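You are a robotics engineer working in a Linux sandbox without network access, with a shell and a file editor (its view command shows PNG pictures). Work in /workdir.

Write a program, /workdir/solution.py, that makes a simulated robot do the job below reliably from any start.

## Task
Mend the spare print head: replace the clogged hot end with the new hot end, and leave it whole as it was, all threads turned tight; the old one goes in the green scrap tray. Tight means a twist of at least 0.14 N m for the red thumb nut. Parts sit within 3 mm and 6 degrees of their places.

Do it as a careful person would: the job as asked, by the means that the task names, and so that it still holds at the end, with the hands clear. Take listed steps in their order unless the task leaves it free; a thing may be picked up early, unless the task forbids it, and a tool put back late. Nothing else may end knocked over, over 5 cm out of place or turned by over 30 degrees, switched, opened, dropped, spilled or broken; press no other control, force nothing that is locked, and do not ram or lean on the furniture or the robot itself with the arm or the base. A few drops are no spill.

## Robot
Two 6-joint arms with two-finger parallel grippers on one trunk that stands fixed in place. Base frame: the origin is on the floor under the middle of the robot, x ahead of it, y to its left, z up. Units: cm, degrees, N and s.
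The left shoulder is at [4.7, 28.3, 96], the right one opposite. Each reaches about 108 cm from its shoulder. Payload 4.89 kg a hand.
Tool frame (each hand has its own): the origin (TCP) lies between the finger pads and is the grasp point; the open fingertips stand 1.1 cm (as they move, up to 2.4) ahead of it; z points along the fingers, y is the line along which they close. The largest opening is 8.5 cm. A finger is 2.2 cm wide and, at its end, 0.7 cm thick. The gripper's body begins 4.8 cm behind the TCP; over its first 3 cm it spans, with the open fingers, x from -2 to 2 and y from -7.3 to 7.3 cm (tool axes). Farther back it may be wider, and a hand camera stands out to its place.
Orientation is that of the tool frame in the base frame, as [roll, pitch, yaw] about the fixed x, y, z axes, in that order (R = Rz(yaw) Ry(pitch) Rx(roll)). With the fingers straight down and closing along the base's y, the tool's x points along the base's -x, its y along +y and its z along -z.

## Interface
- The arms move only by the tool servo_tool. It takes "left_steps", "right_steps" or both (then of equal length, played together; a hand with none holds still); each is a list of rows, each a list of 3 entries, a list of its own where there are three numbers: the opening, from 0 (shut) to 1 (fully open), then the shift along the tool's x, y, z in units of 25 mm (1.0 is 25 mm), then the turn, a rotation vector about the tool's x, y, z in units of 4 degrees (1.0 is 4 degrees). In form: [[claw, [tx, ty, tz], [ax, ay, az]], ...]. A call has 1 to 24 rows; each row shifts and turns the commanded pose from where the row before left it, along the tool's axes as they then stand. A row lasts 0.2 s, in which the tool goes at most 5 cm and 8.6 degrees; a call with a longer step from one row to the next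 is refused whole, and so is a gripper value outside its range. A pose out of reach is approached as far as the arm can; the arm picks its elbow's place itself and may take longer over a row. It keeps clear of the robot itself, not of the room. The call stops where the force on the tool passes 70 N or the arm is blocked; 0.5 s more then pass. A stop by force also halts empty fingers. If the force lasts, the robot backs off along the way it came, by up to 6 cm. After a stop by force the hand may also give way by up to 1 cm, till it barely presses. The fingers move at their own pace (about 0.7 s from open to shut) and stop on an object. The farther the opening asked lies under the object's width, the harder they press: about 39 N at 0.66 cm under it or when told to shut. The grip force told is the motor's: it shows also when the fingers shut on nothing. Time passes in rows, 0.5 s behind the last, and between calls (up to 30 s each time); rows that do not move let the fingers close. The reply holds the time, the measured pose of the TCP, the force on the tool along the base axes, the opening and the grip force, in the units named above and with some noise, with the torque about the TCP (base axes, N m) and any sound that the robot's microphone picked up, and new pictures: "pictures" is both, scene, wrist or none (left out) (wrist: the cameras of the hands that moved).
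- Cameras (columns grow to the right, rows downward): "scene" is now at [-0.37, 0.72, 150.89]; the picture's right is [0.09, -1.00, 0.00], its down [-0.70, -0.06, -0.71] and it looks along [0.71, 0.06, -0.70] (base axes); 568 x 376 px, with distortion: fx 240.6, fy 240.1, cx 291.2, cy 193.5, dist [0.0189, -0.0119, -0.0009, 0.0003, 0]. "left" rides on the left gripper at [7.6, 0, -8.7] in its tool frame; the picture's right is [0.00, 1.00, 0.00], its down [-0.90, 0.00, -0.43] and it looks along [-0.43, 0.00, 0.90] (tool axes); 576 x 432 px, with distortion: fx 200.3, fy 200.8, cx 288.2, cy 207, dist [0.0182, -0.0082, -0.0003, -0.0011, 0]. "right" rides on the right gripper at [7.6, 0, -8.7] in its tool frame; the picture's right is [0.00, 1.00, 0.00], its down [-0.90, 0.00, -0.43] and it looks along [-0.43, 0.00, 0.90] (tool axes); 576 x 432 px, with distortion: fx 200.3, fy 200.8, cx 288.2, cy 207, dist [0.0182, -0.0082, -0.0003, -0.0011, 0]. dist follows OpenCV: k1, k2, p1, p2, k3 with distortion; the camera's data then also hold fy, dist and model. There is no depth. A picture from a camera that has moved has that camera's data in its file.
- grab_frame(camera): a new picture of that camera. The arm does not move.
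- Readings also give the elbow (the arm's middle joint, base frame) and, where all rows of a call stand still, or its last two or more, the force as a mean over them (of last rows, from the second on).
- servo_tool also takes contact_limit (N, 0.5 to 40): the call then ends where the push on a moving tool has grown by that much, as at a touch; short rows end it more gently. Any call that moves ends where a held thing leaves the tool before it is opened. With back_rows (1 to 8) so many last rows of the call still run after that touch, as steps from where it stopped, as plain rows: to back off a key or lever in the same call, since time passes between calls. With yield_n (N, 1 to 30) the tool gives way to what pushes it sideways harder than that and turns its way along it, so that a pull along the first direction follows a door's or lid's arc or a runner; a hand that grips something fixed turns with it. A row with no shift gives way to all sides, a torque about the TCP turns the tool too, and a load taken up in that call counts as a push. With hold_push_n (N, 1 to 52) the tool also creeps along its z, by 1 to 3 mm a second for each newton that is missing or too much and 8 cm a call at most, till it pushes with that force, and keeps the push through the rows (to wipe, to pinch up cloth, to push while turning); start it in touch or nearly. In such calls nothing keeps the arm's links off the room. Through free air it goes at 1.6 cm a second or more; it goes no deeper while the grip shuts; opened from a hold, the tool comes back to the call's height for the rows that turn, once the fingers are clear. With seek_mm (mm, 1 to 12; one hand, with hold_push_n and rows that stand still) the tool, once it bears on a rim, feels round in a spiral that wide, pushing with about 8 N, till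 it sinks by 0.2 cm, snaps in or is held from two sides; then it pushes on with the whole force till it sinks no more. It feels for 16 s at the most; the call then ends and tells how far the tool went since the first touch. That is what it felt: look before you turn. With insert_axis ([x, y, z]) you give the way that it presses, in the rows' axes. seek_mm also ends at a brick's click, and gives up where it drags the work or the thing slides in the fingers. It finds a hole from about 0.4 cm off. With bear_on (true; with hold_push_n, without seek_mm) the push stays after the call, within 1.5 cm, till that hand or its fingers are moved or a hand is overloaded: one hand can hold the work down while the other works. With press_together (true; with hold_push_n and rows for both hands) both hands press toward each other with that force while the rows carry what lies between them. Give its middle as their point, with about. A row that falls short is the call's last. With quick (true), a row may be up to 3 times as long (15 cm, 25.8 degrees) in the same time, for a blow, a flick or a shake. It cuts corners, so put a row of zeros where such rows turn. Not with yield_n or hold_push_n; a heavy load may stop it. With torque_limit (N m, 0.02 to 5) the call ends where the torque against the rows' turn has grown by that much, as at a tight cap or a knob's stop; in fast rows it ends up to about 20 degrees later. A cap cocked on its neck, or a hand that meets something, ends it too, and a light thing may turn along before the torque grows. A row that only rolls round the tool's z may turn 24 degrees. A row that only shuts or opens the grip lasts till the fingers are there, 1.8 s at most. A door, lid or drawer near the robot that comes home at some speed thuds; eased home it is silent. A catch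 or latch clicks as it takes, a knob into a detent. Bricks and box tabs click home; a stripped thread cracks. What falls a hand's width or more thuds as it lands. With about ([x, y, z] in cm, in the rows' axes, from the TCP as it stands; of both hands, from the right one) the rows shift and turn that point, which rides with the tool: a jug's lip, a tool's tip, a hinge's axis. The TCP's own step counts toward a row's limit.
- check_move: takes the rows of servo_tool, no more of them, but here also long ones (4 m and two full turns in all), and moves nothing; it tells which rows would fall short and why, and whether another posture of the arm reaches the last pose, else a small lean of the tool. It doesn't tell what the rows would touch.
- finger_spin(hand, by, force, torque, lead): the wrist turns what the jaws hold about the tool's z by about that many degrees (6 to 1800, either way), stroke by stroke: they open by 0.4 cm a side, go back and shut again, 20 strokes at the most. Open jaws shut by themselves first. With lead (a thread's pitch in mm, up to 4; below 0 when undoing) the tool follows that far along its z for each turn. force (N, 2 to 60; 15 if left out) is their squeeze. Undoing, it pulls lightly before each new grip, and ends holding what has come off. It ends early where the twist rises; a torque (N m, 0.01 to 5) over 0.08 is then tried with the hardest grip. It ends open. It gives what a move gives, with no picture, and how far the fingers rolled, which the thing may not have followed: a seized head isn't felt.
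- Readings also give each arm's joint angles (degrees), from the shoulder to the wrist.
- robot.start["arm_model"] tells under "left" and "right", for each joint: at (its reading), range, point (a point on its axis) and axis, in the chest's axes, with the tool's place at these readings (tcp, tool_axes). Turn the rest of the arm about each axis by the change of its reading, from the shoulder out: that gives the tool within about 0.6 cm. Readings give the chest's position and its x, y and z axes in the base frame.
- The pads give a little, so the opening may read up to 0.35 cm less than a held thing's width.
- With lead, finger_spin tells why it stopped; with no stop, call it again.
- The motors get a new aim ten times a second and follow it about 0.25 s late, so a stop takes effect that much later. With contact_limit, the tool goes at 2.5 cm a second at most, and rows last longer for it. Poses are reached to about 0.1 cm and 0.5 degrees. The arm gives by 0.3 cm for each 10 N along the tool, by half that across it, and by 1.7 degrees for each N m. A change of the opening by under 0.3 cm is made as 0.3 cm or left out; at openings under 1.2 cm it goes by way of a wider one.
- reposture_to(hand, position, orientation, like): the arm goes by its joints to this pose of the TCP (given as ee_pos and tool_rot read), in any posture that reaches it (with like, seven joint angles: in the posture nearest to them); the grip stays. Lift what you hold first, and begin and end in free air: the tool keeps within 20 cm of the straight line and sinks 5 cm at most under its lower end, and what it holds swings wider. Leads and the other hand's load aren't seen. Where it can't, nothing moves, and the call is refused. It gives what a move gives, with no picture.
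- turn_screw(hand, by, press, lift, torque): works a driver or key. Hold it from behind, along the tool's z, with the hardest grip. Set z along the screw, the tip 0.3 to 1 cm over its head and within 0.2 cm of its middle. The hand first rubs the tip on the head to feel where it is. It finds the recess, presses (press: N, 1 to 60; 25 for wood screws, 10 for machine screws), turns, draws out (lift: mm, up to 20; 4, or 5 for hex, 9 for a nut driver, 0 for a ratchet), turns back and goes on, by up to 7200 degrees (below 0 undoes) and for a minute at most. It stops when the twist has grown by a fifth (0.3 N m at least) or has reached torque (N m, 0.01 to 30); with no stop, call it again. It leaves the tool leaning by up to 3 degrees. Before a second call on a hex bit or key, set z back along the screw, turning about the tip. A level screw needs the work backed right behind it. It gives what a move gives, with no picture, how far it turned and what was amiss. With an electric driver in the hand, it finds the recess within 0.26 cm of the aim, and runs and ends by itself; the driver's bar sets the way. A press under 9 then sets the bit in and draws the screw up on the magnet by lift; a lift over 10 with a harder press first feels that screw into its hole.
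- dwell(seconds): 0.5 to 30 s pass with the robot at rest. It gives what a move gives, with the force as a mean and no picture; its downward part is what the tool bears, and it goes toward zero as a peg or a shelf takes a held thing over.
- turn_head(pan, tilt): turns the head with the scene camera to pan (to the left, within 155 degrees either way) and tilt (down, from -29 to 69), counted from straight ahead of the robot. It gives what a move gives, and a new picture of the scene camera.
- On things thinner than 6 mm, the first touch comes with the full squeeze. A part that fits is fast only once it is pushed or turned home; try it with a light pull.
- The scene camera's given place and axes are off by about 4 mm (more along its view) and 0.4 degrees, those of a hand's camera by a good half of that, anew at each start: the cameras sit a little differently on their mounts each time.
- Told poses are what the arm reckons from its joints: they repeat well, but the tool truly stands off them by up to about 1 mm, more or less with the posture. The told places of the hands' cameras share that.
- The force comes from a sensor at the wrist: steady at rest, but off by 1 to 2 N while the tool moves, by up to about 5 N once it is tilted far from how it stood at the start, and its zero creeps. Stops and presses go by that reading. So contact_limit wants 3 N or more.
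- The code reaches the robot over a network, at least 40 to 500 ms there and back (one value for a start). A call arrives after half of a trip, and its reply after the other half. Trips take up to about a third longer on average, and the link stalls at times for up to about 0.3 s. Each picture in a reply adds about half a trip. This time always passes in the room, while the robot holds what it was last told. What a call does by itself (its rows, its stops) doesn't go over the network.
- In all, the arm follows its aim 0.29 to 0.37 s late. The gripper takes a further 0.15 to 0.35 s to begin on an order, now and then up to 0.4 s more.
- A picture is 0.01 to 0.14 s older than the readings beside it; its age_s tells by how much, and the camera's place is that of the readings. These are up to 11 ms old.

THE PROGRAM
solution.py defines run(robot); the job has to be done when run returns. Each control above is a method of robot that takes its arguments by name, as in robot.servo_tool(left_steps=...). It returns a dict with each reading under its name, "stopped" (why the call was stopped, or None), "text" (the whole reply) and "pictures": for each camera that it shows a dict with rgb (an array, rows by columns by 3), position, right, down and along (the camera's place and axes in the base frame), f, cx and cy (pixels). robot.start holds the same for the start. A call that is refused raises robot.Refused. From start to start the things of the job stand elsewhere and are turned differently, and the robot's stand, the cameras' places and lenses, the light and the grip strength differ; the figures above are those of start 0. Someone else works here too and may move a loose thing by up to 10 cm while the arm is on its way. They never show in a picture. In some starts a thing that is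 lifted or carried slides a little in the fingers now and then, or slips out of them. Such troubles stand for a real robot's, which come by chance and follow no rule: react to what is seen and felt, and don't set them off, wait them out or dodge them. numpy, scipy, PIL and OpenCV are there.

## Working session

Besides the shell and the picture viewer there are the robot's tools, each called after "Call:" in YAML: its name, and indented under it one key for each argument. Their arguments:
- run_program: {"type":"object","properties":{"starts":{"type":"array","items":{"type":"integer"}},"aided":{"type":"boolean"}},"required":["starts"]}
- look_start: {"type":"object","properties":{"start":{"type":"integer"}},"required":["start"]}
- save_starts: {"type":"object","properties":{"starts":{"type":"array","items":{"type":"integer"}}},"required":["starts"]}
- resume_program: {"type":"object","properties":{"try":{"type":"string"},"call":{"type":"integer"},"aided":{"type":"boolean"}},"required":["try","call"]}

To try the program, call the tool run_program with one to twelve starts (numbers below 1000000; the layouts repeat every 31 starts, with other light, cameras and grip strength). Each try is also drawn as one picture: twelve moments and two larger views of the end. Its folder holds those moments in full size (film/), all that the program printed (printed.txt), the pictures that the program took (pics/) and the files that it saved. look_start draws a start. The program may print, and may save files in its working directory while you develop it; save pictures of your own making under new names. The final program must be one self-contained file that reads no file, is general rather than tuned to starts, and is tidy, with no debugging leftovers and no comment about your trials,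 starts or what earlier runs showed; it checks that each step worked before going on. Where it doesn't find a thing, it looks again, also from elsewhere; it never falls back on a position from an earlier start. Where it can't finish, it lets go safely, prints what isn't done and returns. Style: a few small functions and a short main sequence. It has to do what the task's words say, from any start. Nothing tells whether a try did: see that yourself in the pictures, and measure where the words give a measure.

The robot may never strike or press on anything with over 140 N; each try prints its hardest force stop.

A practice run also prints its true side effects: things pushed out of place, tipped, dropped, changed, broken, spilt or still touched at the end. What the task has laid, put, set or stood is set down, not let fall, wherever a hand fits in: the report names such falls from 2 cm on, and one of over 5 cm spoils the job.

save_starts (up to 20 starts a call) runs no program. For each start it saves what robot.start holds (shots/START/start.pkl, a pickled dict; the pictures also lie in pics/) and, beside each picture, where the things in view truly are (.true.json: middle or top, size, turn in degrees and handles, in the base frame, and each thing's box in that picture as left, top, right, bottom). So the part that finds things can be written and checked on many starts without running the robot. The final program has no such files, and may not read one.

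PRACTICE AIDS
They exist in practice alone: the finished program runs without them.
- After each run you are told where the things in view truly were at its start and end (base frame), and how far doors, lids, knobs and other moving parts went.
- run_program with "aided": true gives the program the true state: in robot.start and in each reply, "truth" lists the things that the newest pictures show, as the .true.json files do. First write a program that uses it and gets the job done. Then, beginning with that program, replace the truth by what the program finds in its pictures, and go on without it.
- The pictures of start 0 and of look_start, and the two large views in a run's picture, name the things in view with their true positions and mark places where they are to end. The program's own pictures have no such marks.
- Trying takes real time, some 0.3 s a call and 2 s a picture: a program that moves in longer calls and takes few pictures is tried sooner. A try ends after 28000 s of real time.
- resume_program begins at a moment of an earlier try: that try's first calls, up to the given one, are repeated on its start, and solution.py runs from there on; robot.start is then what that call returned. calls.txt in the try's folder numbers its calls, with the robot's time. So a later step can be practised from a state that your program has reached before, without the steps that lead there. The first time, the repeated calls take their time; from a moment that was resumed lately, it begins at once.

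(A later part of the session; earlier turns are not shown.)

```bash
cd /workdir && wc -l src/* && cat build.sh && cat src/a_head.py src/b_arm.py
```

```text
   51 src/a_head.py
  169 src/b_arm.py
  309 src/c_view.py
   99 src/d_parts.py
  403 src/e_job.py
  301 src/f_steps.py
 1332 total
#!/bin/bash
cd /workdir
if [ "$1" = final ]; then cat src/[a-f]_*.py | grep -v '#DBG$' > solution.py; else cat src/[a-f]_*.py dev/wrap.py > solution.py; fi
python -m py_compile solution.py && wc -l solution.py
"""Swap the hot end of the spare print head.

Lengths are in cm and angles in degrees. A part's pose is [x, y, z, yaw] in the base frame,
z being the level that it stands on.
"""
from dataclasses import dataclass, replace

import cv2
import numpy as np
from scipy.optimize import least_squares
from scipy.spatial.transform import Rotation


class Trouble(Exception):
    """A step did not work out."""


# ---------------------------------------------------------------- geometry

def wrap(angle, period=360.0):
    return (angle + period / 2) % period - period / 2


def heading(vector):
    return np.degrees(np.arctan2(vector[1], vector[0]))


def unit(yaw):
    return np.array([np.cos(np.radians(yaw)), np.sin(np.radians(yaw)), 0.0])


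def turned(rotvec):
    return Rotation.from_rotvec(rotvec, degrees=True).as_matrix()


def placed(pose, points):
    """Points of a part, in the base frame."""
    return np.asarray(points, float) @ turned([0, 0, pose[3]]).T + pose[:3]


def at_height(point, z):
    return np.array([point[0], point[1], z])


def at_level(pose, z):
    return np.array([pose[0], pose[1], z, pose[3]])


def gap(a, b):
    return float(np.hypot(a[0] - b[0], a[1] - b[1]))


# ---------------------------------------------------------------- arm
# The hand's yaw points to its camera. It tilts in two ways: a lean points the fingers away from
# the shoulder, a pitch points them toward the camera's side, which keeps the pads upright.

OPEN = 8.5
FINGERTIP = 2.42        # how far the tips stand ahead of the TCP on a narrow grip
WRIST_LIMIT = 168.0
REACH_RESERVE, LEAST_RESERVE = 1.2, 0.5
MAX_LEAN = 40
GIVE = np.array([0.03, 0.03, 0.055])    # how far the hand yields to each newton
UP = np.array([0.0, 0.0, 1.0])


class Arm:
    """One arm, moved to absolute poses."""

    def __init__(self, robot, side):
        self.robot, self.side = robot, side
        self.sign = 1 if side == 'left' else -1
        self.base = np.array([6.0, 42.0 * self.sign, 96.0])
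        self.mount = np.zeros(6)
        self.load = None
        self.read(robot.start)
        camera = View(robot.start['pictures'][side])
        self.tcp_from_camera = (self.pos - camera.told_place) @ camera.told_axes
        self.opening = min(self.width, OPEN)
        self.aim, self.aim_rot, self.lean, self.pitch = self.pos, self.rot, 0.0, 0.0

    def read(self, reply):
        self.reply = reply
        self.pos = np.array(reply[self.side + '_ee_pos'], float)
        self.rot = Rotation.from_euler('xyz', reply[self.side + '_tool_rot'], degrees=True).as_matrix()
        self.width = reply[self.side + '_width']

    @property
    def yaw(self):
        return heading(self.aim_rot[:, 0] + np.cross(UP, self.aim_rot[:, 1]))

    @property
    def load_pose(self):
        return np.r_[self.pos + self.rot @ self.load.held.origin, self.yaw - self.load.turn]

    def load_depth(self, rot):
        """How far the load reaches below the TCP with the hand turned like this."""
        return -(self.load.held.points(self.load.part.corners) @ rot[2]).min()

    def azimuth(self, points):
        """Direction of the arm's plane with the wrist over these points."""
        x, y, _ = np.moveaxis(points[..., :3] - self.base, -1, 0)
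        return np.degrees(np.arctan2(y, x) + self.sign * np.arcsin(13.4 / np.maximum(np.hypot(x, y), 20)))

    def wrist(self, points, yaw):
        """Angle of the last joint; it grows as the tool turns clockwise."""
        return wrap(self.azimuth(points) + 180 - yaw)

    def yaw_at(self, point, wrist):
        return self.azimuth(point) + 180 - wrist

    def allowed(self, point, yaw):
        return self.yaw_at(point, np.clip(self.wrist(point, yaw), -WRIST_LIMIT, WRIST_LIMIT))

    def handier(self, point, yaw):
        return min((yaw, yaw + 180), key=lambda choice: abs(self.wrist(point, choice)))

    def rotation(self, point, yaw, lean=0.0, pitch=0.0):
        slant = pitch * unit(yaw) + (lean * unit(self.azimuth(point)) if lean else 0)
        return turned(np.cross(slant, UP)) @ turned([0, 0, yaw]) @ np.diag([1.0, -1.0, -1.0])

    def reserve(self, points, fingers=-UP):
        """How much farther the arm could stretch with the TCP at these points."""
        wrist = points - 24.2 * fingers
        plane = np.radians(self.azimuth(wrist))
        x, y, z = np.moveaxis(wrist - self.base, -1, 0)
        lean = np.arctan2(np.cos(plane) * fingers[0] + np.sin(plane) * fingers[1], -fingers[2])
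        return 81.7 - np.hypot(np.cos(plane) * x + np.sin(plane) * y - 10 * np.cos(lean), z - 10 * np.sin(lean))

    def aim_at(self, point, height, yaw=0.0, pitch=0.0, reserve=REACH_RESERVE):
        """The TCP and the least lean with which the fingers point at a point from this much higher."""
        for lean in range(MAX_LEAN + 1):
            fingers = self.rotation(point, yaw, lean, pitch)[:, 2]
            tcp = point[:3] + height * fingers / fingers[2]
            if self.reserve(tcp, fingers) >= reserve:
                break
        return tcp, lean

    def row(self, shift=(0, 0, 0), turn=(0, 0, 0)):
        return [self.opening / OPEN, [float(v) / 2.5 for v in shift], [float(v) / 4 for v in turn]]

    def play(self, rows, **options):
        """Run rows and keep track of the commanded pose. True if the robot stopped early."""
        for first in range(0, len(rows), 24):
            batch = rows[first:first + 24]
            try:
                self.read(self.robot.servo_tool(**{self.side + '_steps': batch}, **options))
            except self.robot.Refused as refusal:
                raise Trouble('a move was refused: %s' % refusal)
            for _, shift, turn in batch:
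                self.aim = self.aim + self.aim_rot @ shift * 2.5
                self.aim_rot = self.aim_rot @ turned(np.multiply(turn, 4))
            self.robot.note('aim', self.aim - self.pos)  #DBG
            if self.reply['stopped'] or np.linalg.norm(self.aim - self.pos) > 0.6:
                self.aim, self.aim_rot = self.pos, self.rot
            self.check_load()
            if self.reply['stopped']:
                return True
        return False

    def check_load(self):
        item = self.load
        if item and (self.width < 0.8 or 'left the tool' in str(self.reply['stopped'])):
            item.place, self.load = self.load_pose, None
            raise Trouble('the %s slipped out of the fingers' % item.part.name)

    def rows_to(self, point, yaw, step):
        """Rows that go straight to the point; the wrist rolls first unless that would tip a load."""
        roll = self.wrist(point, yaw) - self.wrist(self.aim, self.yaw)
        tips_load = self.load and self.aim_rot[2, 2] > -0.999 and abs(roll) < 160
        rolls = int(np.ceil(abs(roll) / 23.5)) if abs(roll) > 8 and not tips_load else 0
        rows = [self.row(turn=(0, 0, roll / rolls)) for _ in range(rolls)]
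        rot = self.aim_rot @ turned([0, 0, roll if rolls else 0])
        turn = Rotation.from_matrix(rot.T @ self.rotation(point, yaw, self.lean, self.pitch)).as_rotvec(degrees=True)
        shift = point - self.aim
        count = max(int(np.ceil(np.linalg.norm(shift) / step)), int(np.ceil(np.linalg.norm(turn) / 8)), 1)
        for _ in range(count):
            rows.append(self.row(rot.T @ shift / count, turn / count))
            rot = rot @ turned(turn / count)
        return rows

    def move(self, rows, **options):
        """Run rows, and take what the tool then stands off its aim into account for the next move."""
        stopped = self.play(rows, **options)
        lag = Rotation.from_matrix(self.aim_rot.T @ self.rot).as_rotvec(degrees=True)
        self.aim = self.pos if np.linalg.norm(self.aim - self.pos) > 0.15 else (self.aim + self.pos) / 2
        self.aim_rot = self.aim_rot @ turned(lag / 2)
        return stopped

    def go(self, point, yaw=None, lean=0.0, pitch=0.0, step=3.5):
        """Move through free air; without a yaw the hand keeps its orientation."""
        if yaw is not None:
            self.lean, self.pitch = lean, pitch
        if self.move(self.rows_to(point, self.yaw if yaw is None else yaw, step)):
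            raise Trouble('the %s arm was stopped: %s' % (self.side, self.reply['stopped']))

    def feel(self, point, step=0.12, limit=3.5):
        """Move gently. True if something was touched on the way."""
        return self.move(self.rows_to(point, self.yaw, step), contact_limit=limit)

    def press(self, rows, force, **options):
        """Run rows while pushing down, then ease off. Tells why the robot stopped early, if it did."""
        if self.pitch:
            options['insert_axis'] = (-self.aim_rot[2]).tolist()
        self.play(rows, hold_push_n=force, **options)
        reason = self.reply['stopped']
        self.aim, self.aim_rot = self.pos - GIVE * self.reply[self.side + '_force'], self.rot
        self.go(self.pos)
        return reason

    def fingers(self, opening):
        self.opening = opening
        self.play([self.row()])
        return self.width

    def view(self):
        """Take a picture. Its camera also tells where the hand has come to rest."""
        view = View(self.robot.grab_frame(camera=self.side)['pictures'][self.side], self.mount, self.width)
        log('drift', view.told_place + view.told_axes @ self.tcp_from_camera - self.pos, 'aim', self.aim - self.pos)  #DBG
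        self.pos = view.told_place + view.told_axes @ self.tcp_from_camera
        return view
```

```bash
cd /workdir && cat src/c_view.py
```

```text
# ---------------------------------------------------------------- pictures

WOOD = np.array([1.05, 1.01, 0.94])
SPOT = cv2.getStructuringElement(cv2.MORPH_ELLIPSE, (5, 5))


def ramp(value, zero, one):
    return np.clip((value - zero) / (one - zero), 0, 1)


def local_mean(image, sigma):
    return cv2.GaussianBlur(image, (0, 0), sigma)


def balanced(rgb):
    """The picture without the colour cast of its camera and light: pale things get the tint of pale wood."""
    pixels = rgb[:len(rgb) // 2].reshape(-1, 3)
    pale = pixels[(pixels.min(1) > 0.6 * pixels.max(1)) & (pixels.max(1) > 50) & (pixels.max(1) < 250)]
    tints = np.vstack([pale / pale.mean(1, keepdims=True), [WOOD] * 1000])
    return np.float32(rgb * (WOOD / np.median(tints, 0)))


def channels(rgb):
    """Maps of what each pixel looks like, little affected by the light."""
    rgb = balanced(rgb)
    r, g, b = cv2.split(rgb / (rgb.sum(2, keepdims=True) + 12))
    grey, peak = rgb.mean(2), rgb.max(2)
    shade = peak / np.percentile(peak[:len(peak) // 2], 80)
    closed, opened = (cv2.morphologyEx(grey, way, SPOT) for way in (cv2.MORPH_CLOSE, cv2.MORPH_OPEN))
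    return {
        'grey': grey,
        'brass': g - b,
        'blueness': rgb[..., 2] - rgb[..., :2].mean(2),
        'red': ramp(r - g, 0.11, 0.2) * ramp(g - b, 0.15, 0.09),
        'yellow': ramp(g - b, 0.07, 0.13) * ramp(r - g, -0.08, -0.02) * ramp(r - 2 * g + b, 0.0, -0.04),
        'green': ramp(g - np.maximum(r, b), 0.08, 0.16),
        'blue': ramp(b - r, 0.09, 0.19) * ramp(g - r, -0.01, 0.04),
        'brown': ramp(r - b, 0.05, 0.11) * ramp(abs(r - g - 0.08), 0.11, 0.06) * ramp(local_mean(shade, 1.5), 0.6, 0.45),
        'dark': ramp(shade, 0.5, 0.3),
        'ribbed': ramp(cv2.morphologyEx((closed - opened) / (closed + 25), cv2.MORPH_OPEN, SPOT), 0.05, 0.18),
    }


class View:
    """A picture with its camera; mount corrects the camera's told place and axes."""

    def __init__(self, picture, mount=np.zeros(6), finger_gap=None):
        u, _, vt = np.linalg.svd(np.array([picture['right'], picture['down'], picture['along']]).T)
        self.told_axes, self.told_place = u @ vt, np.array(picture['position'], float)
        self.focal = np.array([picture['f'], picture.get('fy', picture['f'])])
        self.centre = np.array([picture['cx'], picture['cy']])
        self.dist = picture.get('dist', [0] * 5)
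        self.mount = mount
        self.rgb = picture['rgb']
        self.maps = channels(self.rgb)
        rows, columns = np.indices(self.rgb.shape[:2])
        across, down = (columns - self.centre[0]) / self.focal[0], (rows - self.centre[1]) / self.focal[1]
        clear = np.ones(rows.shape, bool)
        if finger_gap is not None:
            clear = (down < 0.06) | ((abs(across) < finger_gap / 28) & (down < 0.55))
        self.maps['clear'] = clear.astype(np.float32)

    @property
    def place(self):
        return self.told_place + self.told_axes @ self.mount[:3]

    def pixels(self, points):
        local = (np.asarray(points, float) - self.place) @ self.told_axes @ turned(self.mount[3:])
        depth = np.maximum(local[..., 2], 1e-3)
        x, y = np.clip(local[..., 0] / depth, -1.9, 1.9), np.clip(local[..., 1] / depth, -1.9, 1.9)
        k1, k2, p1, p2, k3 = self.dist
        r2 = x * x + y * y
        bulge = 1 + r2 * (k1 + r2 * (k2 + r2 * k3))
        bent = [x * bulge + 2 * p1 * x * y + p2 * (r2 + 2 * x * x), y * bulge + 2 * p2 * x * y + p1 * (r2 + 2 * y * y)]
        return np.stack(bent, -1) * self.focal + self.centre

    def sample(self, image, points):
        """An image's values at a grid of points in space; zero outside the picture."""
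        return cv2.remap(image, self.pixels(points).astype(np.float32), None, cv2.INTER_LINEAR)

    def shows(self, points):
        return self.sample(self.maps['clear'], np.reshape(points, (1, -1, 3))).min() > 0.99

    def hide(self, corners):
        cv2.fillConvexPoly(self.maps['clear'], cv2.convexHull(np.int32(self.pixels(corners))), 0)


def grid(half, cell):
    """A level square of points about the origin."""
    steps = np.arange(-round(half / cell), round(half / cell) + 1) * cell
    x, y = np.meshgrid(steps, steps)
    return np.stack([x, y, np.zeros_like(x)], -1)


def box(x0, x1, half_width):
    return lambda x, y: (x > x0) & (x < x1) & (abs(y) < half_width)


def disc(radius, centre=0.0):
    return lambda x, y: np.hypot(x - centre, y) < radius


def between(inner, outer):
    return lambda x, y: outer(x, y) & ~inner(x, y)


def covered(shape, pose, field):
    """Which points of a field a shape covers at this pose."""
    local = (field - pose[:3]) @ turned([0, 0, pose[3]])
    return shape(local[..., 0], local[..., 1])


def cuboid(xs, ys, zs):
    return np.array([[x, y, z] for x in xs for y in ys for z in zs], float)


def prism(radius, zs):
    return np.array([radius * unit(yaw) + UP * z for yaw in range(18, 360, 36) for z in zs])


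def drawing(view, solids, field):
    """What a picture, laid on a level field, would show of some (paint, corners) solids."""
    image = np.zeros((3 * len(field), 3 * len(field), len(solids[0][0])), np.uint8)
    cell = (field[0, 1, 0] - field[0, 0, 0]) / 3
    for paint, corners in sorted(solids, key=lambda solid: -np.linalg.norm(solid[1].mean(0) - view.place)):
        rays = corners - view.place
        flat = view.place + rays * (field[0, 0, 2] - view.place[2]) / rays[:, 2:] - field[0, 0]
        outline = cv2.convexHull(np.int32((flat[:, :2] / cell + 1) * 16))
        cv2.fillConvexPoly(image, outline, [255 * share for share in paint], shift=4)
    return cv2.resize(image, field.shape[:2], interpolation=cv2.INTER_AREA) / np.float32(255)


CELL = 0.04


def best_match(view, channel, pattern, near, reach, sharpen=lambda patch: patch):
    """How well a picture matches a square pattern on near's level, and where."""
    patch = view.sample(view.maps[channel], grid(reach + len(pattern) // 2 * CELL, CELL) + near)
    match = cv2.matchTemplate(sharpen(patch), sharpen(pattern), cv2.TM_CCOEFF_NORMED)
    offsets = grid(len(match) // 2 * CELL, CELL)
    peak = offsets[np.unravel_index(match.argmax(), match.shape)]
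    weight = np.maximum(match - match.max() + 0.08, 0) * (np.linalg.norm(offsets - peak, axis=-1) < 0.2)
    point = near + (offsets * weight[..., None]).sum((0, 1)) / weight.sum()
    best_match.scores = (getattr(best_match, 'scores', []) + [round(float(match.max()), 2)])[-4:]  #DBG
    return match.max() if np.abs(peak).max() < reach - 0.1 else 0.0, point


def ring_finder(size, threshold, *looks):
    """Makes a function that finds the middle of a level ring close to a point.

    Each of the ring's looks is (channel, inner radius, outer radius, value around it).
    """
    def find_ring(view, near, reach):
        radius = np.linalg.norm(grid(size, CELL), axis=-1)
        blur = 0.9 * np.linalg.norm(near - view.place) / view.focal[0] / CELL
        matches = []
        for channel, inner, outer, around in looks:
            pattern = np.float32(np.select([radius < inner, radius < outer], [0, 1], around))
            matches.append(best_match(view, channel, local_mean(pattern, blur), near, reach))
        score, point = max(matches, key=lambda match: match[0])
        return point if score > threshold and view.shows(point + grid(0.3, 0.3)) else None
    return find_ring


def fit_rings(finder, model, least):
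    """Makes a function that corrects a part's pose from the rings at these points of it."""
    def refine(view, pose, reach):
        pairs = [(mark, finder(view, placed(pose, mark), reach)) for mark in model]
        pairs = [pair for pair in pairs if pair[1] is not None]
        while len(pairs) >= least:
            marks, seen = np.array(pairs).transpose(1, 0, 2)
            fit = pose.copy()
            if len(pairs) > 1:
                spread = [(points - points.mean(0)) @ [1, 1j, 0] for points in (placed(pose, marks), seen)]
                fit[3] += np.degrees(np.angle(np.vdot(*spread)))
            fit[:3] += (seen - placed(fit, marks)).mean(0)
            errors = np.linalg.norm(seen - placed(fit, marks), axis=1)
            if errors.max() < (0.22 if len(pairs) != 3 else 0.14):
                return fit
            pairs.pop(errors.argmax())
        return None
    return refine


def fit_blue_block(view, pose, reach):
    """Correct the new hot end's place from the outline of its blue block."""
    corners = placed(pose, BLOCK)
    middle = corners.mean(0)
    pattern = drawing(view, [((1,), corners)], grid(2.32, CELL) + middle)
    score, point = best_match(view, 'blueness', local_mean(pattern, 1.3), middle, reach,
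                              lambda image: local_mean(image, 0.8) - local_mean(image, 3.8))
    return np.r_[pose[:3] + point - middle, pose[3]] if score > 0.3 else None


def candidates(view, part, near, reach, cell, strictness=1.0):
    """Poses within reach of a point where the picture looks like the part, the likeliest first."""
    field = grid(reach + part.radius, cell) + near[:3]
    layers = [view.sample(view.maps[colour.split()[-1]] * view.maps['clear'], field + [0, 0, height])
              for colour, height, _ in part.patches]
    yaws = np.arange(0, part.period, 5 if reach < 20 else 10)
    scores = []
    for yaw in yaws:
        score = 1.0
        for layer, (colour, _, shape) in zip(layers, part.patches):
            kernel = np.float32(covered(shape, [0, 0, 0, yaw], grid(part.radius, cell)))
            share = np.clip(cv2.filter2D(layer, -1, kernel / kernel.sum()), 0, 1)
            score = score * ((1 - share) ** 2 if colour.startswith('no ') else share)
        scores.append(score ** (1 / len(layers)))
    best, best_yaw = np.max(scores, 0), yaws[np.argmax(scores, 0)]
    best[np.linalg.norm(field - near[:3], axis=-1) > reach] = 0
    found = []
    while best.max() > part.threshold * strictness and len(found) < 4:
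        index = np.unravel_index(best.argmax(), best.shape)
        yaw = near[3] + wrap(best_yaw[index] - near[3], part.period)
        found.append((best.max() - part.homing * gap(field[index], near), np.r_[field[index], yaw]))
        best[np.linalg.norm(field - field[index], axis=-1) < part.radius * 0.7] = 0
    log('cand', part.name, [(round(float(s), 2), np.round(p, 1).tolist()) for s, p in found[:3]])  #DBG
    return [pose for _, pose in sorted(found, key=lambda entry: -entry[0])]


@dataclass
class Lie:
    """Where a loose part is and how it is turned, in all three axes."""
    origin: np.ndarray
    axes: np.ndarray

    @property
    def pose(self):
        return np.r_[self.origin, heading(self.axes[:, 0])]

    def points(self, local):
        return self.origin + np.asarray(local) @ self.axes.T


FACES = [turned(turn) for turn in ([0, 0, 0], [90, 0, 0], [180, 0, 0], [0, 90, 0])]


def patch_in_space(views, part, near):
    """The middle of the space that shows the part's main colour in all pictures."""
    space = np.vstack([grid(part.radius * 0.75, 0.25) + near[:3] + UP * z for z in np.arange(0, 8.5, 0.25)])
    hull = np.prod([view.sample(view.maps[part.colours[0]] * view.maps['clear'], space) for view in views], 0)
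    return (space * hull[..., None]).sum((0, 1)) / hull.sum() if hull.sum() > 15 else None


def fit_lie(views, part, near):
    """Fit a part's solids to its colours in pictures from several sides; None if they do not match."""
    spot = patch_in_space(views[1:], part, near)
    if spot is None:
        return None
    anchor = np.mean([corners.mean(0) for paint, corners in part.solids if paint[0]], 0)
    field = grid(part.radius, part.radius / 26) + spot
    clear = np.array([view.sample(view.maps['clear'], field)[..., None] for view in views])
    seen = clear * [np.dstack([view.sample(view.maps[colour], field) for colour in part.colours]) for view in views]

    def lie_of(values):
        axes = turned(25 * values[3:])
        return Lie(spot + values[:3] - axes @ anchor, axes)

    def drawn(values):
        lie = lie_of(values)
        solids = [(paint, lie.points(corners)) for paint, corners in part.solids]
        return clear * [np.atleast_3d(drawing(view, solids, field)) for view in views]

    def misfit(values):
        sunk = max(near[2] - lie_of(values).points(part.corners)[:, 2].min(), 0)
        return np.r_[local_mean(np.vstack(drawn(values) - seen), 1.0).ravel(), 10 * sunk]

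    def settle(values):
        for step in (0.4, 0.3, 0.3, 0.2, 0.2, 0.15, 0.1, 0.1):
            slopes = np.array([misfit(values + nudge) - misfit(values - nudge) for nudge in step * np.eye(6)]) / (2 * step)
            values = values - np.linalg.solve(slopes @ slopes.T + np.eye(6), slopes @ misfit(values))
        return values

    def cost(values):
        return np.sum(misfit(values) ** 2)

    fits = []
    for face in FACES:
        turns = Rotation.from_matrix([turned([0, 0, yaw]) @ face for yaw in range(0, 360, 20)]).as_rotvec(degrees=True)
        fits += map(settle, sorted((np.r_[0, 0, 0, turn / 25] for turn in turns), key=cost)[:3])
    best = min(fits, key=cost)
    image = drawn(best)
    close = np.array([cv2.dilate(layers.max(2), np.ones((7, 7)))[..., None] for layers in image])
    overlap = (np.minimum(image, seen) * close).sum((0, 1, 2)) / ((np.maximum(image, seen) * close).sum((0, 1, 2)) + 1)
    fit_lie.last = field, image, lie_of(best), overlap, np.array([cost(fit) for fit in fits]).reshape(-1, 3).min(1)  #DBG
    log('fit', part.name, overlap, lie_of(best).points(part.corners.mean(0)), 'up', lie_of(best).axes[:, 2], fit_lie.last[-1])  #DBG
    lie = lie_of(best)
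    if part.two_sided and lie.axes[2, 2] < 0:
        lie = Lie(lie.points(UP * part.height), lie.axes * [1, -1, -1])
    return lie if overlap.min() > 0.45 else None


def bare_bench(view, head, field):
    """Which points of a level field the picture shows, and which of them are bare bench."""
    rgb = view.sample(local_mean(np.float32(view.rgb), 1.0), field)
    seen = view.sample(view.maps['clear'], field) > 0.99
    around = seen & covered(between(box(-9.5, 6.2, 6.2), box(-13.5, 10.2, 10.2)), head, field)
    tint = rgb / (rgb.sum(2, keepdims=True) + 12)
    light = np.log(rgb.sum(2) + 12)
    tone = light + 7 * (tint[..., 0] - tint[..., 2])     # the wood is lighter and warmer than the floor
    usual = np.percentile(tone[around], 65)
    coloured = np.abs(tint - np.median(tint[around & (abs(tone - usual) < 0.1)], 0)).max(2) > 0.05
    steps = cv2.morphologyEx(np.dstack([tone / 0.15, light / 0.19]), cv2.MORPH_GRADIENT, np.ones((3, 3)))
    plain = seen & ~coloured & (steps.max(2) < 1) & (tone > usual - 0.45)
    count, labels = cv2.connectedComponents(cv2.erode(np.uint8(plain), np.ones((2, 2))), connectivity=4)
    votes = np.bincount(labels[around & (labels > 0) & (tone > usual - 0.15)], minlength=count)
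    return seen, np.isin(labels, np.flatnonzero(votes > 0.1 * votes.sum()))
```

```bash
cd /workdir && cat src/d_parts.py
```

```text
# ---------------------------------------------------------------- the parts
# The head's frame lies midway between its studs, with x toward the nozzle.

@dataclass
class Part:
    name: str
    patches: list           # (colour, height, shape); 'no ...' where a colour must be absent
    threshold: float        # least score of those patches
    radius: float           # they lie within this square
    period: float = 5.0     # they look the same after this turn
    refine: object = None   # corrects a rough pose from a close picture
    homing: float = 0.0     # how much a candidate loses for each cm from its last place


@dataclass
class LoosePart(Part):
    colours: tuple = ()
    solids: list = None     # (its share of each colour, corners)
    two_sided: bool = True  # it is the same upside down
    holds: list = None      # (fingertips' point, axis, width) by which it can be picked up however it lies
    grip_yaws: tuple = (0,)     # of the hand that puts it on the head
    tips: float = 0.0       # height of the fingertips over its foot in that grip
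    width: float = 0.0      # between the fingers
    opening: float = OPEN   # clears it and its neighbours on the head
    room: object = None     # the bench that it covers, with the fingers round it
    entry: float = 0.0      # how far over its seat it meets the studs or the cradle's rim

    @property
    def corners(self):
        return np.vstack([corners for _, corners in self.solids])

    @property
    def height(self):
        return self.corners[:, 2].max()


SCREWS = cuboid((3.5, -6.8), (3.6, -3.6), (1.8,))
CRADLE = cuboid((-1.65, 1.65), (-1.65, 1.65), (1.6, 2.15))
MOTOR = cuboid((-8.3, -4.1), (-2.1, 2.1), (1.7, 5.0))
HEAD_SOLIDS = [cuboid((-8.5, 5.2), (-5.2, 5.2), (0, 1.7)), CRADLE, MOTOR,
               prism(0.3, (0, 6.0)) + [0, 3.6, 0], prism(0.3, (0, 6.0)) - [0, 3.6, 0]]
HEAT_SINK = cuboid((-1.3, 1.3), (-1.2, 1.2), (0, 2.2))
BLOCK = cuboid((1.73, 2.79), (-0.96, 0.96), (0.39, 1.81))
COLLAR = cuboid((-2.5, -1.3), (-0.6, 0.6), (0.5, 1.7))
X, Y, Z = np.eye(3)

find_screw = ring_finder(0.72, 0.87, ('grey', 0.16, 0.47, 0))
find_hole = ring_finder(0.6, 0.55, ('grey', 0.3, 9.0, 1))
find_bore = ring_finder(0.64, 0.55, ('brass', 0.2, 0.43, 0), ('grey', 0.25, 0.43, 0.5))
follow_head = fit_rings(find_screw, SCREWS, 2)

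HEAD = Part('print head', [
    ('dark', 1.6, box(2.6, 5.0, 5.0)),
    ('dark', 1.6, between(box(-9, -2.5, 2.5), box(-8.3, -2.6, 5.0))),
    ('no dark', 1.6, between(box(-8.7, 5.4, 5.4), box(-9.7, 6.4, 6.4))),
    ('no dark', 5.0, box(-7.9, -4.5, 1.7))],
    0.65, 12.0, 360, fit_rings(find_screw, SCREWS, 3))
WHOLE_HEAD = replace(HEAD, patches=HEAD.patches + [('yellow', 3.4, box(-2.1, 2.1, 4.7))], threshold=0.45)
TRAY = Part('scrap tray', [
    ('green', 1.5, box(-6, 6, 5)),
    ('no green', 1.5, between(box(-6.5, 6.5, 5.5), box(-8, 8, 7)))],
    0.75, 10.6, 180)
SHROUD = LoosePart(
    'fan shroud', [('yellow', 2.5, disc(5.0)), ('no yellow', 2.5, between(disc(6.0), disc(7.0)))], 0.4, 7.5,
    refine=fit_rings(find_hole, [np.array([0, 3.6, 3.0])], 1), homing=0.01, colours=('yellow',),
    solids=[((1,), cuboid((-2.1, 2.1), (2.7, 4.7), (0, 3))), ((1,), cuboid((-2.1, 2.1), (-2.7, -4.7), (0, 3))),
            ((1,), cuboid((-2.1, 2.1), (-2.7, 2.7), (2.6, 3))), ((0,), cuboid((-2, 2), (-2, 2), (3, 4)))],
    holds=[((0, 0, 2.9), X, 4.2), ((0, 3.7, 1.4), X, 4.2), ((0, -3.7, 1.4), X, 4.2),
           ((0.8, 0, 3.3), Z, 1.4), ((-0.8, 0, 3.3), Z, 1.4), ((0, 3.5, 1.5), Z, 3.0), ((0, -3.5, 1.5), Z, 3.0)],
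    two_sided=False, grip_yaws=(90, 270), tips=2.96, width=4.0, opening=5.2, room=box(-3.6, 3.6, 4.7), entry=4.4)
NUT = LoosePart(
    'thumb nut', [('red', 1.5, disc(1.1)), ('no red', 1.5, between(disc(2.0), disc(2.8)))], 0.6, 3.0,
    refine=fit_rings(find_bore, [np.array([0, 0, 2.2])], 1), homing=0.02, colours=('red',),
    solids=[((1,), prism(1.13, (0, 2.2))), ((0,), prism(0.43, (2.2,))), ((0,), prism(0.43, (0,)))],
    holds=[((0, 0, 1.1), axis, 2.2) for axis in [Z] + [unit(yaw) for yaw in range(0, 180, 30)]],
    grip_yaws=(90, 270), tips=0.4, width=2.17, opening=3.0, room=box(-2.6, 2.6, 1.4), entry=0.8)
NEW_END = LoosePart(
    'new hot end', [('blue', 1.5, disc(0.75)), ('no blue', 1.5, between(disc(1.7), disc(2.6)))], 0.65, 5.2,
    refine=fit_blue_block, homing=0.01, colours=('blue', 'ribbed'),
    solids=[((1, 0), BLOCK), ((0, 1), HEAT_SINK)],
    holds=[((x, 0, 1.1), axis, 2.4) for x in (0, 1.6, -1.6) for axis in (Y, Z)],
    tips=0.55, width=2.42, opening=3.2, room=box(-3.7, 3.7, 2.7), entry=0.25)
OLD_END = replace(
    NEW_END, name='clogged hot end', threshold=0.6, refine=None, homing=0.02, colours=('brown', 'ribbed'),
    patches=[('brown', 1.5, disc(1.2)), ('no brown', 1.5, between(disc(3.8), disc(5.0)))],
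    solids=[((1, 0), BLOCK), ((1, 1), HEAT_SINK), ((1, 0), COLLAR)])


@dataclass(eq=False)
class Item:
    """A part that is moved: its seat in the head's frame, and its pose when it is off the head."""
    part: LoosePart
    seat: tuple
    place: object = None
    turn: float = 0.0       # while it is held: the hand's yaw less its own,
    pitch: float = 0.0      # the hand's pitch that keeps it level,
    held: Lie = None        # and how it lies in the tool's frame
```

```bash
cd /workdir && cat src/e_job.py
```

```text
# ---------------------------------------------------------------- looking

BENCH_LEVEL = 80.0      # nominal; the true level is felt on the head
TRAVEL = 10.6           # heights over the bench: of the empty hand on its way,
CARRY = 7.3             # of a carried part's foot,
CLOSE, WIDE = 11.5, 26.0    # and of the hand for close and wide pictures


class Work:
    """The arms and what is known about the bench."""

    def __init__(self, robot):
        self.robot = robot
        self.arms = [Arm(robot, 'right'), Arm(robot, 'left')]
        self.main = self.arm = self.arms[0]     # the one that works on the head, and the one in use
        self.head = None
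        self.tray = None
        self.nuts = [Item(NUT, (0, 3.6, 5.2)), Item(NUT, (0, -3.6, 5.2))]
        self.shroud = Item(SHROUD, (0, 0, 1.6))
        self.old_end, self.new_end = Item(OLD_END, (0, 0, 1.9)), Item(NEW_END, (0, 0, 1.9))
        self.items = self.nuts + [self.shroud, self.old_end, self.new_end]

    @property
    def level(self):
        return BENCH_LEVEL if self.head is None else self.head[2]

    def seat(self, item):
        return np.r_[placed(self.head, item.seat), self.head[3]]

    def pose(self, item):
        return self.seat(item) if item.place is None else item.place


def look(work, point, yaw, height, ahead=3.0):
    """Take a picture of a point of the bench from above."""
    arm = work.arm
    yaw = arm.allowed(point, yaw)
    tcp, lean = arm.aim_at(at_height(point, work.level) - unit(yaw) * ahead, height)
    arm.opening = arm.opening if arm.load else OPEN
    arm.go(tcp, yaw, lean)
    return arm.view()


def sweep(arm, point, wrists):
    """The yaws for some wrist angles, or for their opposites if those begin nearer."""
    return arm.yaw_at(point, np.multiply(wrists, 1 if arm.wrist(arm.aim, arm.yaw) > 0 else -1))


def wide_views(work, point):
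    return (look(work, point, yaw, WIDE) for yaw in sweep(work.arm, point, [140, 60, -60, -140]))


def guesses(work, part, last):
    """Where to look for a part: where it was last, then wherever wide pictures of the bench suggest."""
    if last is not None:
        yield last
    tried, near = [], at_level(work.head if last is None else last, work.level)
    for offset in ([0, 0, 0], [-12, 14, 0], [0, -20, 0]):
        for view in wide_views(work, work.head[:3] + offset):
            for guess in candidates(view, part, near, 40, part.radius / 18, 0.95):
                in_reach = min(arm.aim_at(guess, CLOSE)[1] for arm in work.arms) < MAX_LEAN
                if in_reach and all(gap(guess, other) > 3 for other in tried):
                    tried.append(guess)
                    yield guess


def inspect(work, part, guess):
    """Follow a guess up with close pictures till the head or the tray lies right under the camera."""
    for retry in range(3):
        yaw = guess[3] if part.period == 360 else work.arm.handier(guess, guess[3])
        view = look(work, guess, yaw, CLOSE, 7.0 if part is TRAY else 3.0)
        found = candidates(view, part, at_level(guess, work.level), 12, part.radius / 40)
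        if not found:
            return None
        pose = part.refine(view, found[0], 0.9) if part.refine else found[0]
        log('inspect', part.name, pose, getattr(best_match, 'scores', ''))  #DBG
        if pose is not None and (retry or (gap(pose, guess) < 3 and abs(pose[3] - guess[3]) < 20)):
            return pose
        guess = found[0]
    return None


def find(work, part, last):
    """The pose of the head or the tray."""
    for guess in guesses(work, part, last):
        pose = inspect(work, part, guess)
        if pose is not None:
            return pose
    raise Trouble('the %s was not found' % part.name)


def find_head(work):
    work.head = find(work, HEAD, work.head)


def without_likes(work, item, view):
    """Blank out what has a part's colour and is known to be something else."""
    if item.part is SHROUD:
        view.hide(placed(work.head, CRADLE))
    for other in work.items:
        if other is not item and other.part is item.part:
            view.hide(placed(work.pose(other), prism(1.4, (-0.6, 2.4))))
    return view


def survey(work, item, guess):
    """Follow a guess up with a picture from above and three from the sides."""
    part, yaws = item.part, sweep(work.arm, guess, [125, 0, -125])
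    views = [without_likes(work, item, look(work, guess, yaws[0], CLOSE, 7.0))]
    for spot in candidates(views[0], part, at_level(guess, work.level), 9, part.radius / 30)[:1]:
        views += [without_likes(work, item, look(work, spot, yaw, CLOSE, 0.0)) for yaw in yaws]
        return fit_lie(views, part, spot)
    return None


def locate(work, item):
    """How a loose part lies."""
    for guess in guesses(work, item.part, item.place):
        lie = survey(work, item, guess)
        if lie is not None:
            item.place = lie.pose
            return lie
    raise Trouble('the %s was not found' % item.part.name)


# ---------------------------------------------------------------- choosing grips and places
# A grip is (turn, pitch): the hand's yaw less the part's, and the hand's pitch.

MAP_CELL = 0.3
FINGER = np.vstack([cuboid(np.linspace(-1.1, 1.1, 6), np.arange(*span, 0.4), [height])      # beside a held part
                    for span, height in (((0.2, 1.9), 0), ((2.2, 3.1), 3.5), ((3.4, 5.1), 5.0))])


def grips(part):
    """The ways to hold a part for putting it on the head, the most upright first."""
    return [(turn, pitch) for pitch in (0, -6, 6, -12, 12, -18, 18) for turn in part.grip_yaws]


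def reach_left(arm, part, feet, yaw, pitch):
    """The arm's reserve when it carries a part over these points of the bench; none if its wrist is too twisted."""
    fingers = arm.rotation(None, yaw, 0, pitch)[:, 2]
    tcp = feet[..., :3] + UP * (CARRY + part.tips) - FINGERTIP * fingers
    return np.where(abs(arm.wrist(tcp - 24.2 * fingers, yaw)) < WRIST_LIMIT, arm.reserve(tcp, fingers), -np.inf)


def serves(work, item, grip, feet, yaw, reserve):
    """Whether a grip takes a part, with this yaw on these points of the bench, to its seat and back."""
    arm, seat, (turn, pitch) = work.main, at_level(work.seat(item), work.level), grip
    wrists = arm.wrist(feet, yaw + turn), arm.wrist(seat, seat[3] + turn)
    return ((reach_left(arm, item.part, seat, seat[3] + turn, pitch) > LEAST_RESERVE + 0.1)
            & (reach_left(arm, item.part, feet, yaw + turn, pitch) > reserve)
            & ((abs(wrists[0] - wrists[1]) < 150) | (pitch == 0)))


def lowest_tips(work, point, yaw, width):
    """How low the open fingers can come round a point without meeting the head or what is on it."""
    fingers = np.vstack([(FINGER + [0, width / 2, 0]) * [1, side, 1] for side in (1, -1)])
    local = (placed(np.r_[point[:2], work.level, yaw], fingers) - work.head[:3]) @ turned([0, 0, work.head[3]])
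    solids = HEAD_SOLIDS + [corners + item.seat for item in work.items if item.place is None
                            for _, corners in item.part.solids]
    heights = [0.0]
    for corners in solids:
        over = ((local > corners.min(0) - 0.25) & (local < corners.max(0) + 0.25))[:, :2].all(1)
        heights += list(corners[:, 2].max() - local[over, 2])
    return work.level + max(heights) + 0.25


def serving_grip(work, item):
    """A grip that takes a part from where it stands to its seat, if there is one."""
    pose, part = item.place, item.part
    for turn, pitch in grips(part):
        if (serves(work, item, (turn, pitch), pose, pose[3], REACH_RESERVE)
                and lowest_tips(work, pose, pose[3] + turn, part.width) < pose[2] + part.tips):
            return turn, pitch
    return None


def best_hold(work, item, lie):
    """The fingertips' point, the yaw and the width for picking a part up as it lies, and whether to roll it over."""
    part, options = item.part, []
    for point, axis, width in part.holds:
        middle, line = lie.points(point), lie.axes @ axis
        rolls = part is not OLD_END and (axis is Z or lie.axes[2, 2] < -0.7)
        for twist in (0, -20, 20):
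            yaw = work.arm.handier(middle, heading(line) + 90 + twist)
            tips = at_height(middle, max(middle[2] + (0.1 if rolls else -0.5), lowest_tips(work, middle, yaw, width)))
            merit = (middle[2] - 3 * max(tips[2] - middle[2] - 0.1, 0) - 6 * line[2] ** 2 + rolls
                     - 0.3 * np.hypot(*point[:2]) - abs(twist) / 30 + item.mishaps * np.random.uniform(0, 0.6))
            options.append((merit, tips, yaw, width, rolls))
    log('hold', *max(options, key=lambda option: option[0]))  #DBG
    return max(options, key=lambda option: option[0])[1:]


def free_bench(work, item):
    """A field round the head, and which of its points are bare bench that the big shroud will not need."""
    field = grid(30, MAP_CELL) + work.head[:3]
    seen, bare = np.sum([bare_bench(view, work.head, field) for view in wide_views(work, work.head)], 0)
    _, labels, stats, _ = cv2.connectedComponentsWithStats(np.uint8(2 * bare <= seen))
    stain = stats[labels, cv2.CC_STAT_AREA] * MAP_CELL ** 2 < 5
    free = ((labels == 0) | stain) & ~covered(box(-9.0, 5.7, 6.0), work.head, field)
    if item is not work.shroud and work.shroud.place is None:
        free &= ~covered(SHROUD.room, best_place(work, work.shroud, field, free)[0], field)
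    return field, free


def best_place(work, item, field, free):
    """The pose near the head that leaves a part the most room, and a grip that serves there."""
    arm, part, options = work.arm, item.part, []
    room = cv2.distanceTransform(np.pad(np.uint8(free), 1), cv2.DIST_L2, 5)[1:-1, 1:-1] * MAP_CELL
    for yaw in work.main.yaw_at(work.head, np.arange(-130, 131, 20)) - part.grip_yaws[0]:
        margin = cv2.erode(room, np.uint8(covered(part.room, [0, 0, 0, yaw], grid(6, MAP_CELL))))
        feet, margin = field[margin > 0.25], margin[margin > 0.25]
        merit = (40 * np.minimum(margin, 0.9) + 8 * np.minimum(margin, 1.8) + 2 * np.minimum(margin, 4)
                 - np.linalg.norm(feet - work.head[:3], axis=-1))
        lack = REACH_RESERVE - reach_left(arm, part, feet, yaw + item.turn, item.pitch) if arm.load is item else 0
        for grip in grips(part):
            usable = serves(work, item, grip, feet, yaw, REACH_RESERVE + 0.5) & (lack < 5)
            if usable.any():
                score = np.where(usable, merit - abs(grip[1]) - 6 * np.maximum(lack, 0), -np.inf)
                options.append((score.max(), np.r_[feet[score.argmax()], yaw], grip))
    if not options:
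        raise Trouble('there is no free place for the ' + part.name)
    log('place', part.name, *max(options, key=lambda option: option[0]))  #DBG
    return max(options, key=lambda option: option[0])[1:]


def rolling_place(work, field, free):
    """A point of bare bench with room for the hand to lean far back toward the shoulder."""
    def area(obstacles, shape):
        kernel = covered(shape, [0, 0, 0, work.arm.azimuth(work.head)], grid(30, MAP_CELL))
        return cv2.filter2D(np.float32(obstacles), -1, np.float32(kernel) * MAP_CELL ** 2)

    tall = covered(box(-8.5, 5.2, 5.2), work.head, field) | covered(SHROUD.room, work.pose(work.shroud), field)
    cost = (6 * area(~free, box(-4, 5, 5.5)) + area(~free, box(-12, -4, 3)) + 3 * area(tall, box(-30, 0, 11))
            + np.linalg.norm(field - work.head[:3], axis=-1) - 4 * np.minimum(work.main.reserve(field + UP * TRAVEL), 0))
    log('rolling place', field.reshape(-1, 3)[cost.argmin()], cost.min())  #DBG
    return field.reshape(-1, 3)[cost.argmin()]


# ---------------------------------------------------------------- handling

ROLL_LEAN = 60.0        # past the angle at which any of the parts tips onto its next face


def rise(work):
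    """Lift the hand, or its load, clear of the studs."""
    arm = work.arm
    height = work.level + (CARRY + arm.load_depth(arm.rot) if arm.load else TRAVEL) - arm.pos[2]
    if height > 0.3:
        arm.go(arm.aim + UP * height, step=2.0)


def use_arm(work, arm):
    """Take the other arm out of the way."""
    other = work.arms[arm is work.arms[0]]
    rest = np.array([42.0, 36.0 * other.sign, 114.0])
    if gap(other.aim, rest) > 1:
        other.go(other.aim + (UP - 0.4 * unit(other.azimuth(other.aim))) * max(work.level + 20 - other.aim[2], 0))
        other.go(rest, other.yaw_at(rest, 0))
    work.arm = arm


def hand_for(arm, tips, yaw, pitch=0.0):
    """The TCP and the least lean that put the fingertips at a point."""
    _, lean = arm.aim_at(tips, FINGERTIP, yaw, pitch, LEAST_RESERVE)
    rot = arm.rotation(tips, yaw, lean, pitch)
    return tips + UP * 1.1 * np.abs(rot[2, :2]).sum() - FINGERTIP * rot[:, 2], lean


def come_down(work, tips, yaw, opening, pitch=0.0):
    """Lower the open fingertips to a point."""
    arm, above = work.arm, at_height(tips, work.level + TRAVEL - FINGERTIP)
    tcp, lean = hand_for(arm, above, yaw, pitch)
    arm.opening = opening + lean / 30
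    arm.go(tcp, yaw, lean, pitch)
    if abs(arm.width - arm.opening) > 0.3:
        arm.fingers(arm.opening)
    if arm.feel(tcp + tips - above, step=0.35) and arm.pos[2] > (tcp + tips - above)[2] + 0.3:
        raise Trouble('the fingers met something on their way down')


def shut_on(arm, name, width, tolerance=0.16):
    if abs(arm.fingers(0) - width) > tolerance:
        raise Trouble('the fingers did not shut on the ' + name)


def take(work, item, lie, tips, turn, pitch):
    """Note how a part lies in the fingers that have just shut on it."""
    arm = work.arm
    pitch += arm.lean * unit(arm.azimuth(tips)) @ unit(arm.yaw)
    square = arm.rotation(None, arm.yaw, 0, pitch)
    item.held = Lie((tips - arm.pos) @ arm.rot * [1, 0, 1] + (lie.origin - tips) @ square, square.T @ lie.axes)
    item.turn, item.pitch, arm.load = turn, pitch, item


def grasp(work, item, grip, slack=0.0):
    """Grip a part that stands upright, on its seat or on the bench."""
    part, pose, (turn, pitch) = item.part, work.pose(item), grip
    tips = pose[:3] + UP * part.tips
    come_down(work, tips, pose[3] + turn, part.opening + slack, pitch)
    item.place = pose
    shut_on(work.arm, part.name, part.width)
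    take(work, item, Lie(pose[:3], turned([0, 0, pose[3]])), tips, turn, pitch)


def lift_out(work):
    """Lift the load, gently at first, from a place that it is not to go back to."""
    arm, item = work.arm, work.arm.load
    if arm.feel(arm.aim + UP, step=0.12, limit=5.0):
        arm.load = None
        item.place = None if gap(item.place, work.seat(item)) < 0.3 else item.place
        raise Trouble('the %s is still fast' % item.part.name)
    item.place = None
    rise(work)


def pick_up(work, item, lie):
    """Lift a part however it lies, with an arm that reaches it well. True if it is held for rolling it over."""
    leans = {arm: arm.aim_at(lie.pose, TRAVEL)[1] for arm in work.arms}
    use_arm(work, work.main if leans[work.main] < 18 else min(leans, key=leans.get))
    tips, yaw, width, rolls = best_hold(work, item, lie)
    item.mishaps += 1
    come_down(work, tips, yaw, width + 1.4)
    shut_on(work.arm, item.part.name, width, 0.6)
    turn = item.part.grip_yaws[0] + 180 * (lie.axes[:, 0] @ unit(yaw) < 0)
    take(work, item, lie, tips, turn, 0.0)
    slope = np.degrees(np.arctan2(lie.axes[:, 2] @ unit(yaw), lie.axes[2, 2]))
    item.pitch = 0.0 if rolls else np.clip(item.pitch + wrap(slope, 90), -35, 35)
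    lift_out(work)
    item.mishaps = 0
    return rolls


def carry(work, pose):
    """Bring the load, level, over a pose."""
    arm, item = work.arm, work.arm.load
    yaw = arm.allowed(pose, pose[3] + item.turn)
    tcp, lean = hand_for(arm, at_height(pose, work.level + CARRY + item.part.tips), yaw, item.pitch)
    tcp[2] = work.level + CARRY + arm.load_depth(arm.rotation(tcp, yaw, lean, item.pitch))
    arm.go(tcp, yaw, lean, item.pitch, step=2.5)


def lower(work, level):
    """Lower the load till it touches."""
    arm, item = work.arm, work.arm.load
    end = at_height(arm.aim, level + arm.load_depth(arm.rot))
    touched = arm.feel(end + UP, step=0.45) or arm.feel(end - UP)
    log('lower', touched, arm.pos[2] - end[2])  #DBG
    if not touched or arm.pos[2] > end[2] + 1.6:
        item.place = None
        raise Trouble('the %s found nothing to stand on' % item.part.name)
    item.place, arm.load = arm.load_pose, None


def release(work, opening):
    work.arm.fingers(opening)
    rise(work)


def set_down(work, pose):
    carry(work, pose)
    lower(work, pose[2])
    release(work, work.arm.width + 1.3)


def roll_over(work, point):
    """Set the load down with the hand leaning so far that it comes to rest on its next face, its top more up."""
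    arm, item = work.arm, work.arm.load
    yaw = arm.azimuth(point) + np.copysign(90, item.held.axes[1, 2])
    carry(work, np.r_[point, yaw - item.turn])
    arm.go(arm.aim - 3 * unit(arm.azimuth(point)), yaw, ROLL_LEAN)
    lower(work, work.level)
    arm.fingers(arm.width + 0.6)
    arm.go(arm.aim - 3 * arm.rot[:, 2], step=0.5)
    rise(work)
    arm.go(arm.aim, yaw)


def let_go(work):
    """Set down whatever is held, where it came from if it can be, and lift the hand clear."""
    arm, item = work.arm, work.arm.load
    if not item and arm.opening == 0 and arm.width > 0.5:
        arm.fingers(arm.width + 0.8)
    rise(work)
    if item:
        set_down(work, best_place(work, item, *free_bench(work, item))[0] if item.place is None else item.place)


def height_error(work, item):
    """Feel with shut fingers how much higher a part's top is than on its seat."""
    arm, seat = work.arm, work.seat(item)
    tcp = seat[:3] + UP * (item.part.height + FINGERTIP)
    arm.opening = 0.0
    arm.go(at_height(tcp, work.level + TRAVEL), arm.handier(tcp, seat[3]))
    arm.fingers(0)
    if not arm.feel(tcp + UP * 0.8, step=0.35):
        arm.feel(tcp - UP * 1.3, step=0.1)
    error = arm.pos[2] - tcp[2]
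    log('height', item.part.name, error)  #DBG
    rise(work)
    return error
```

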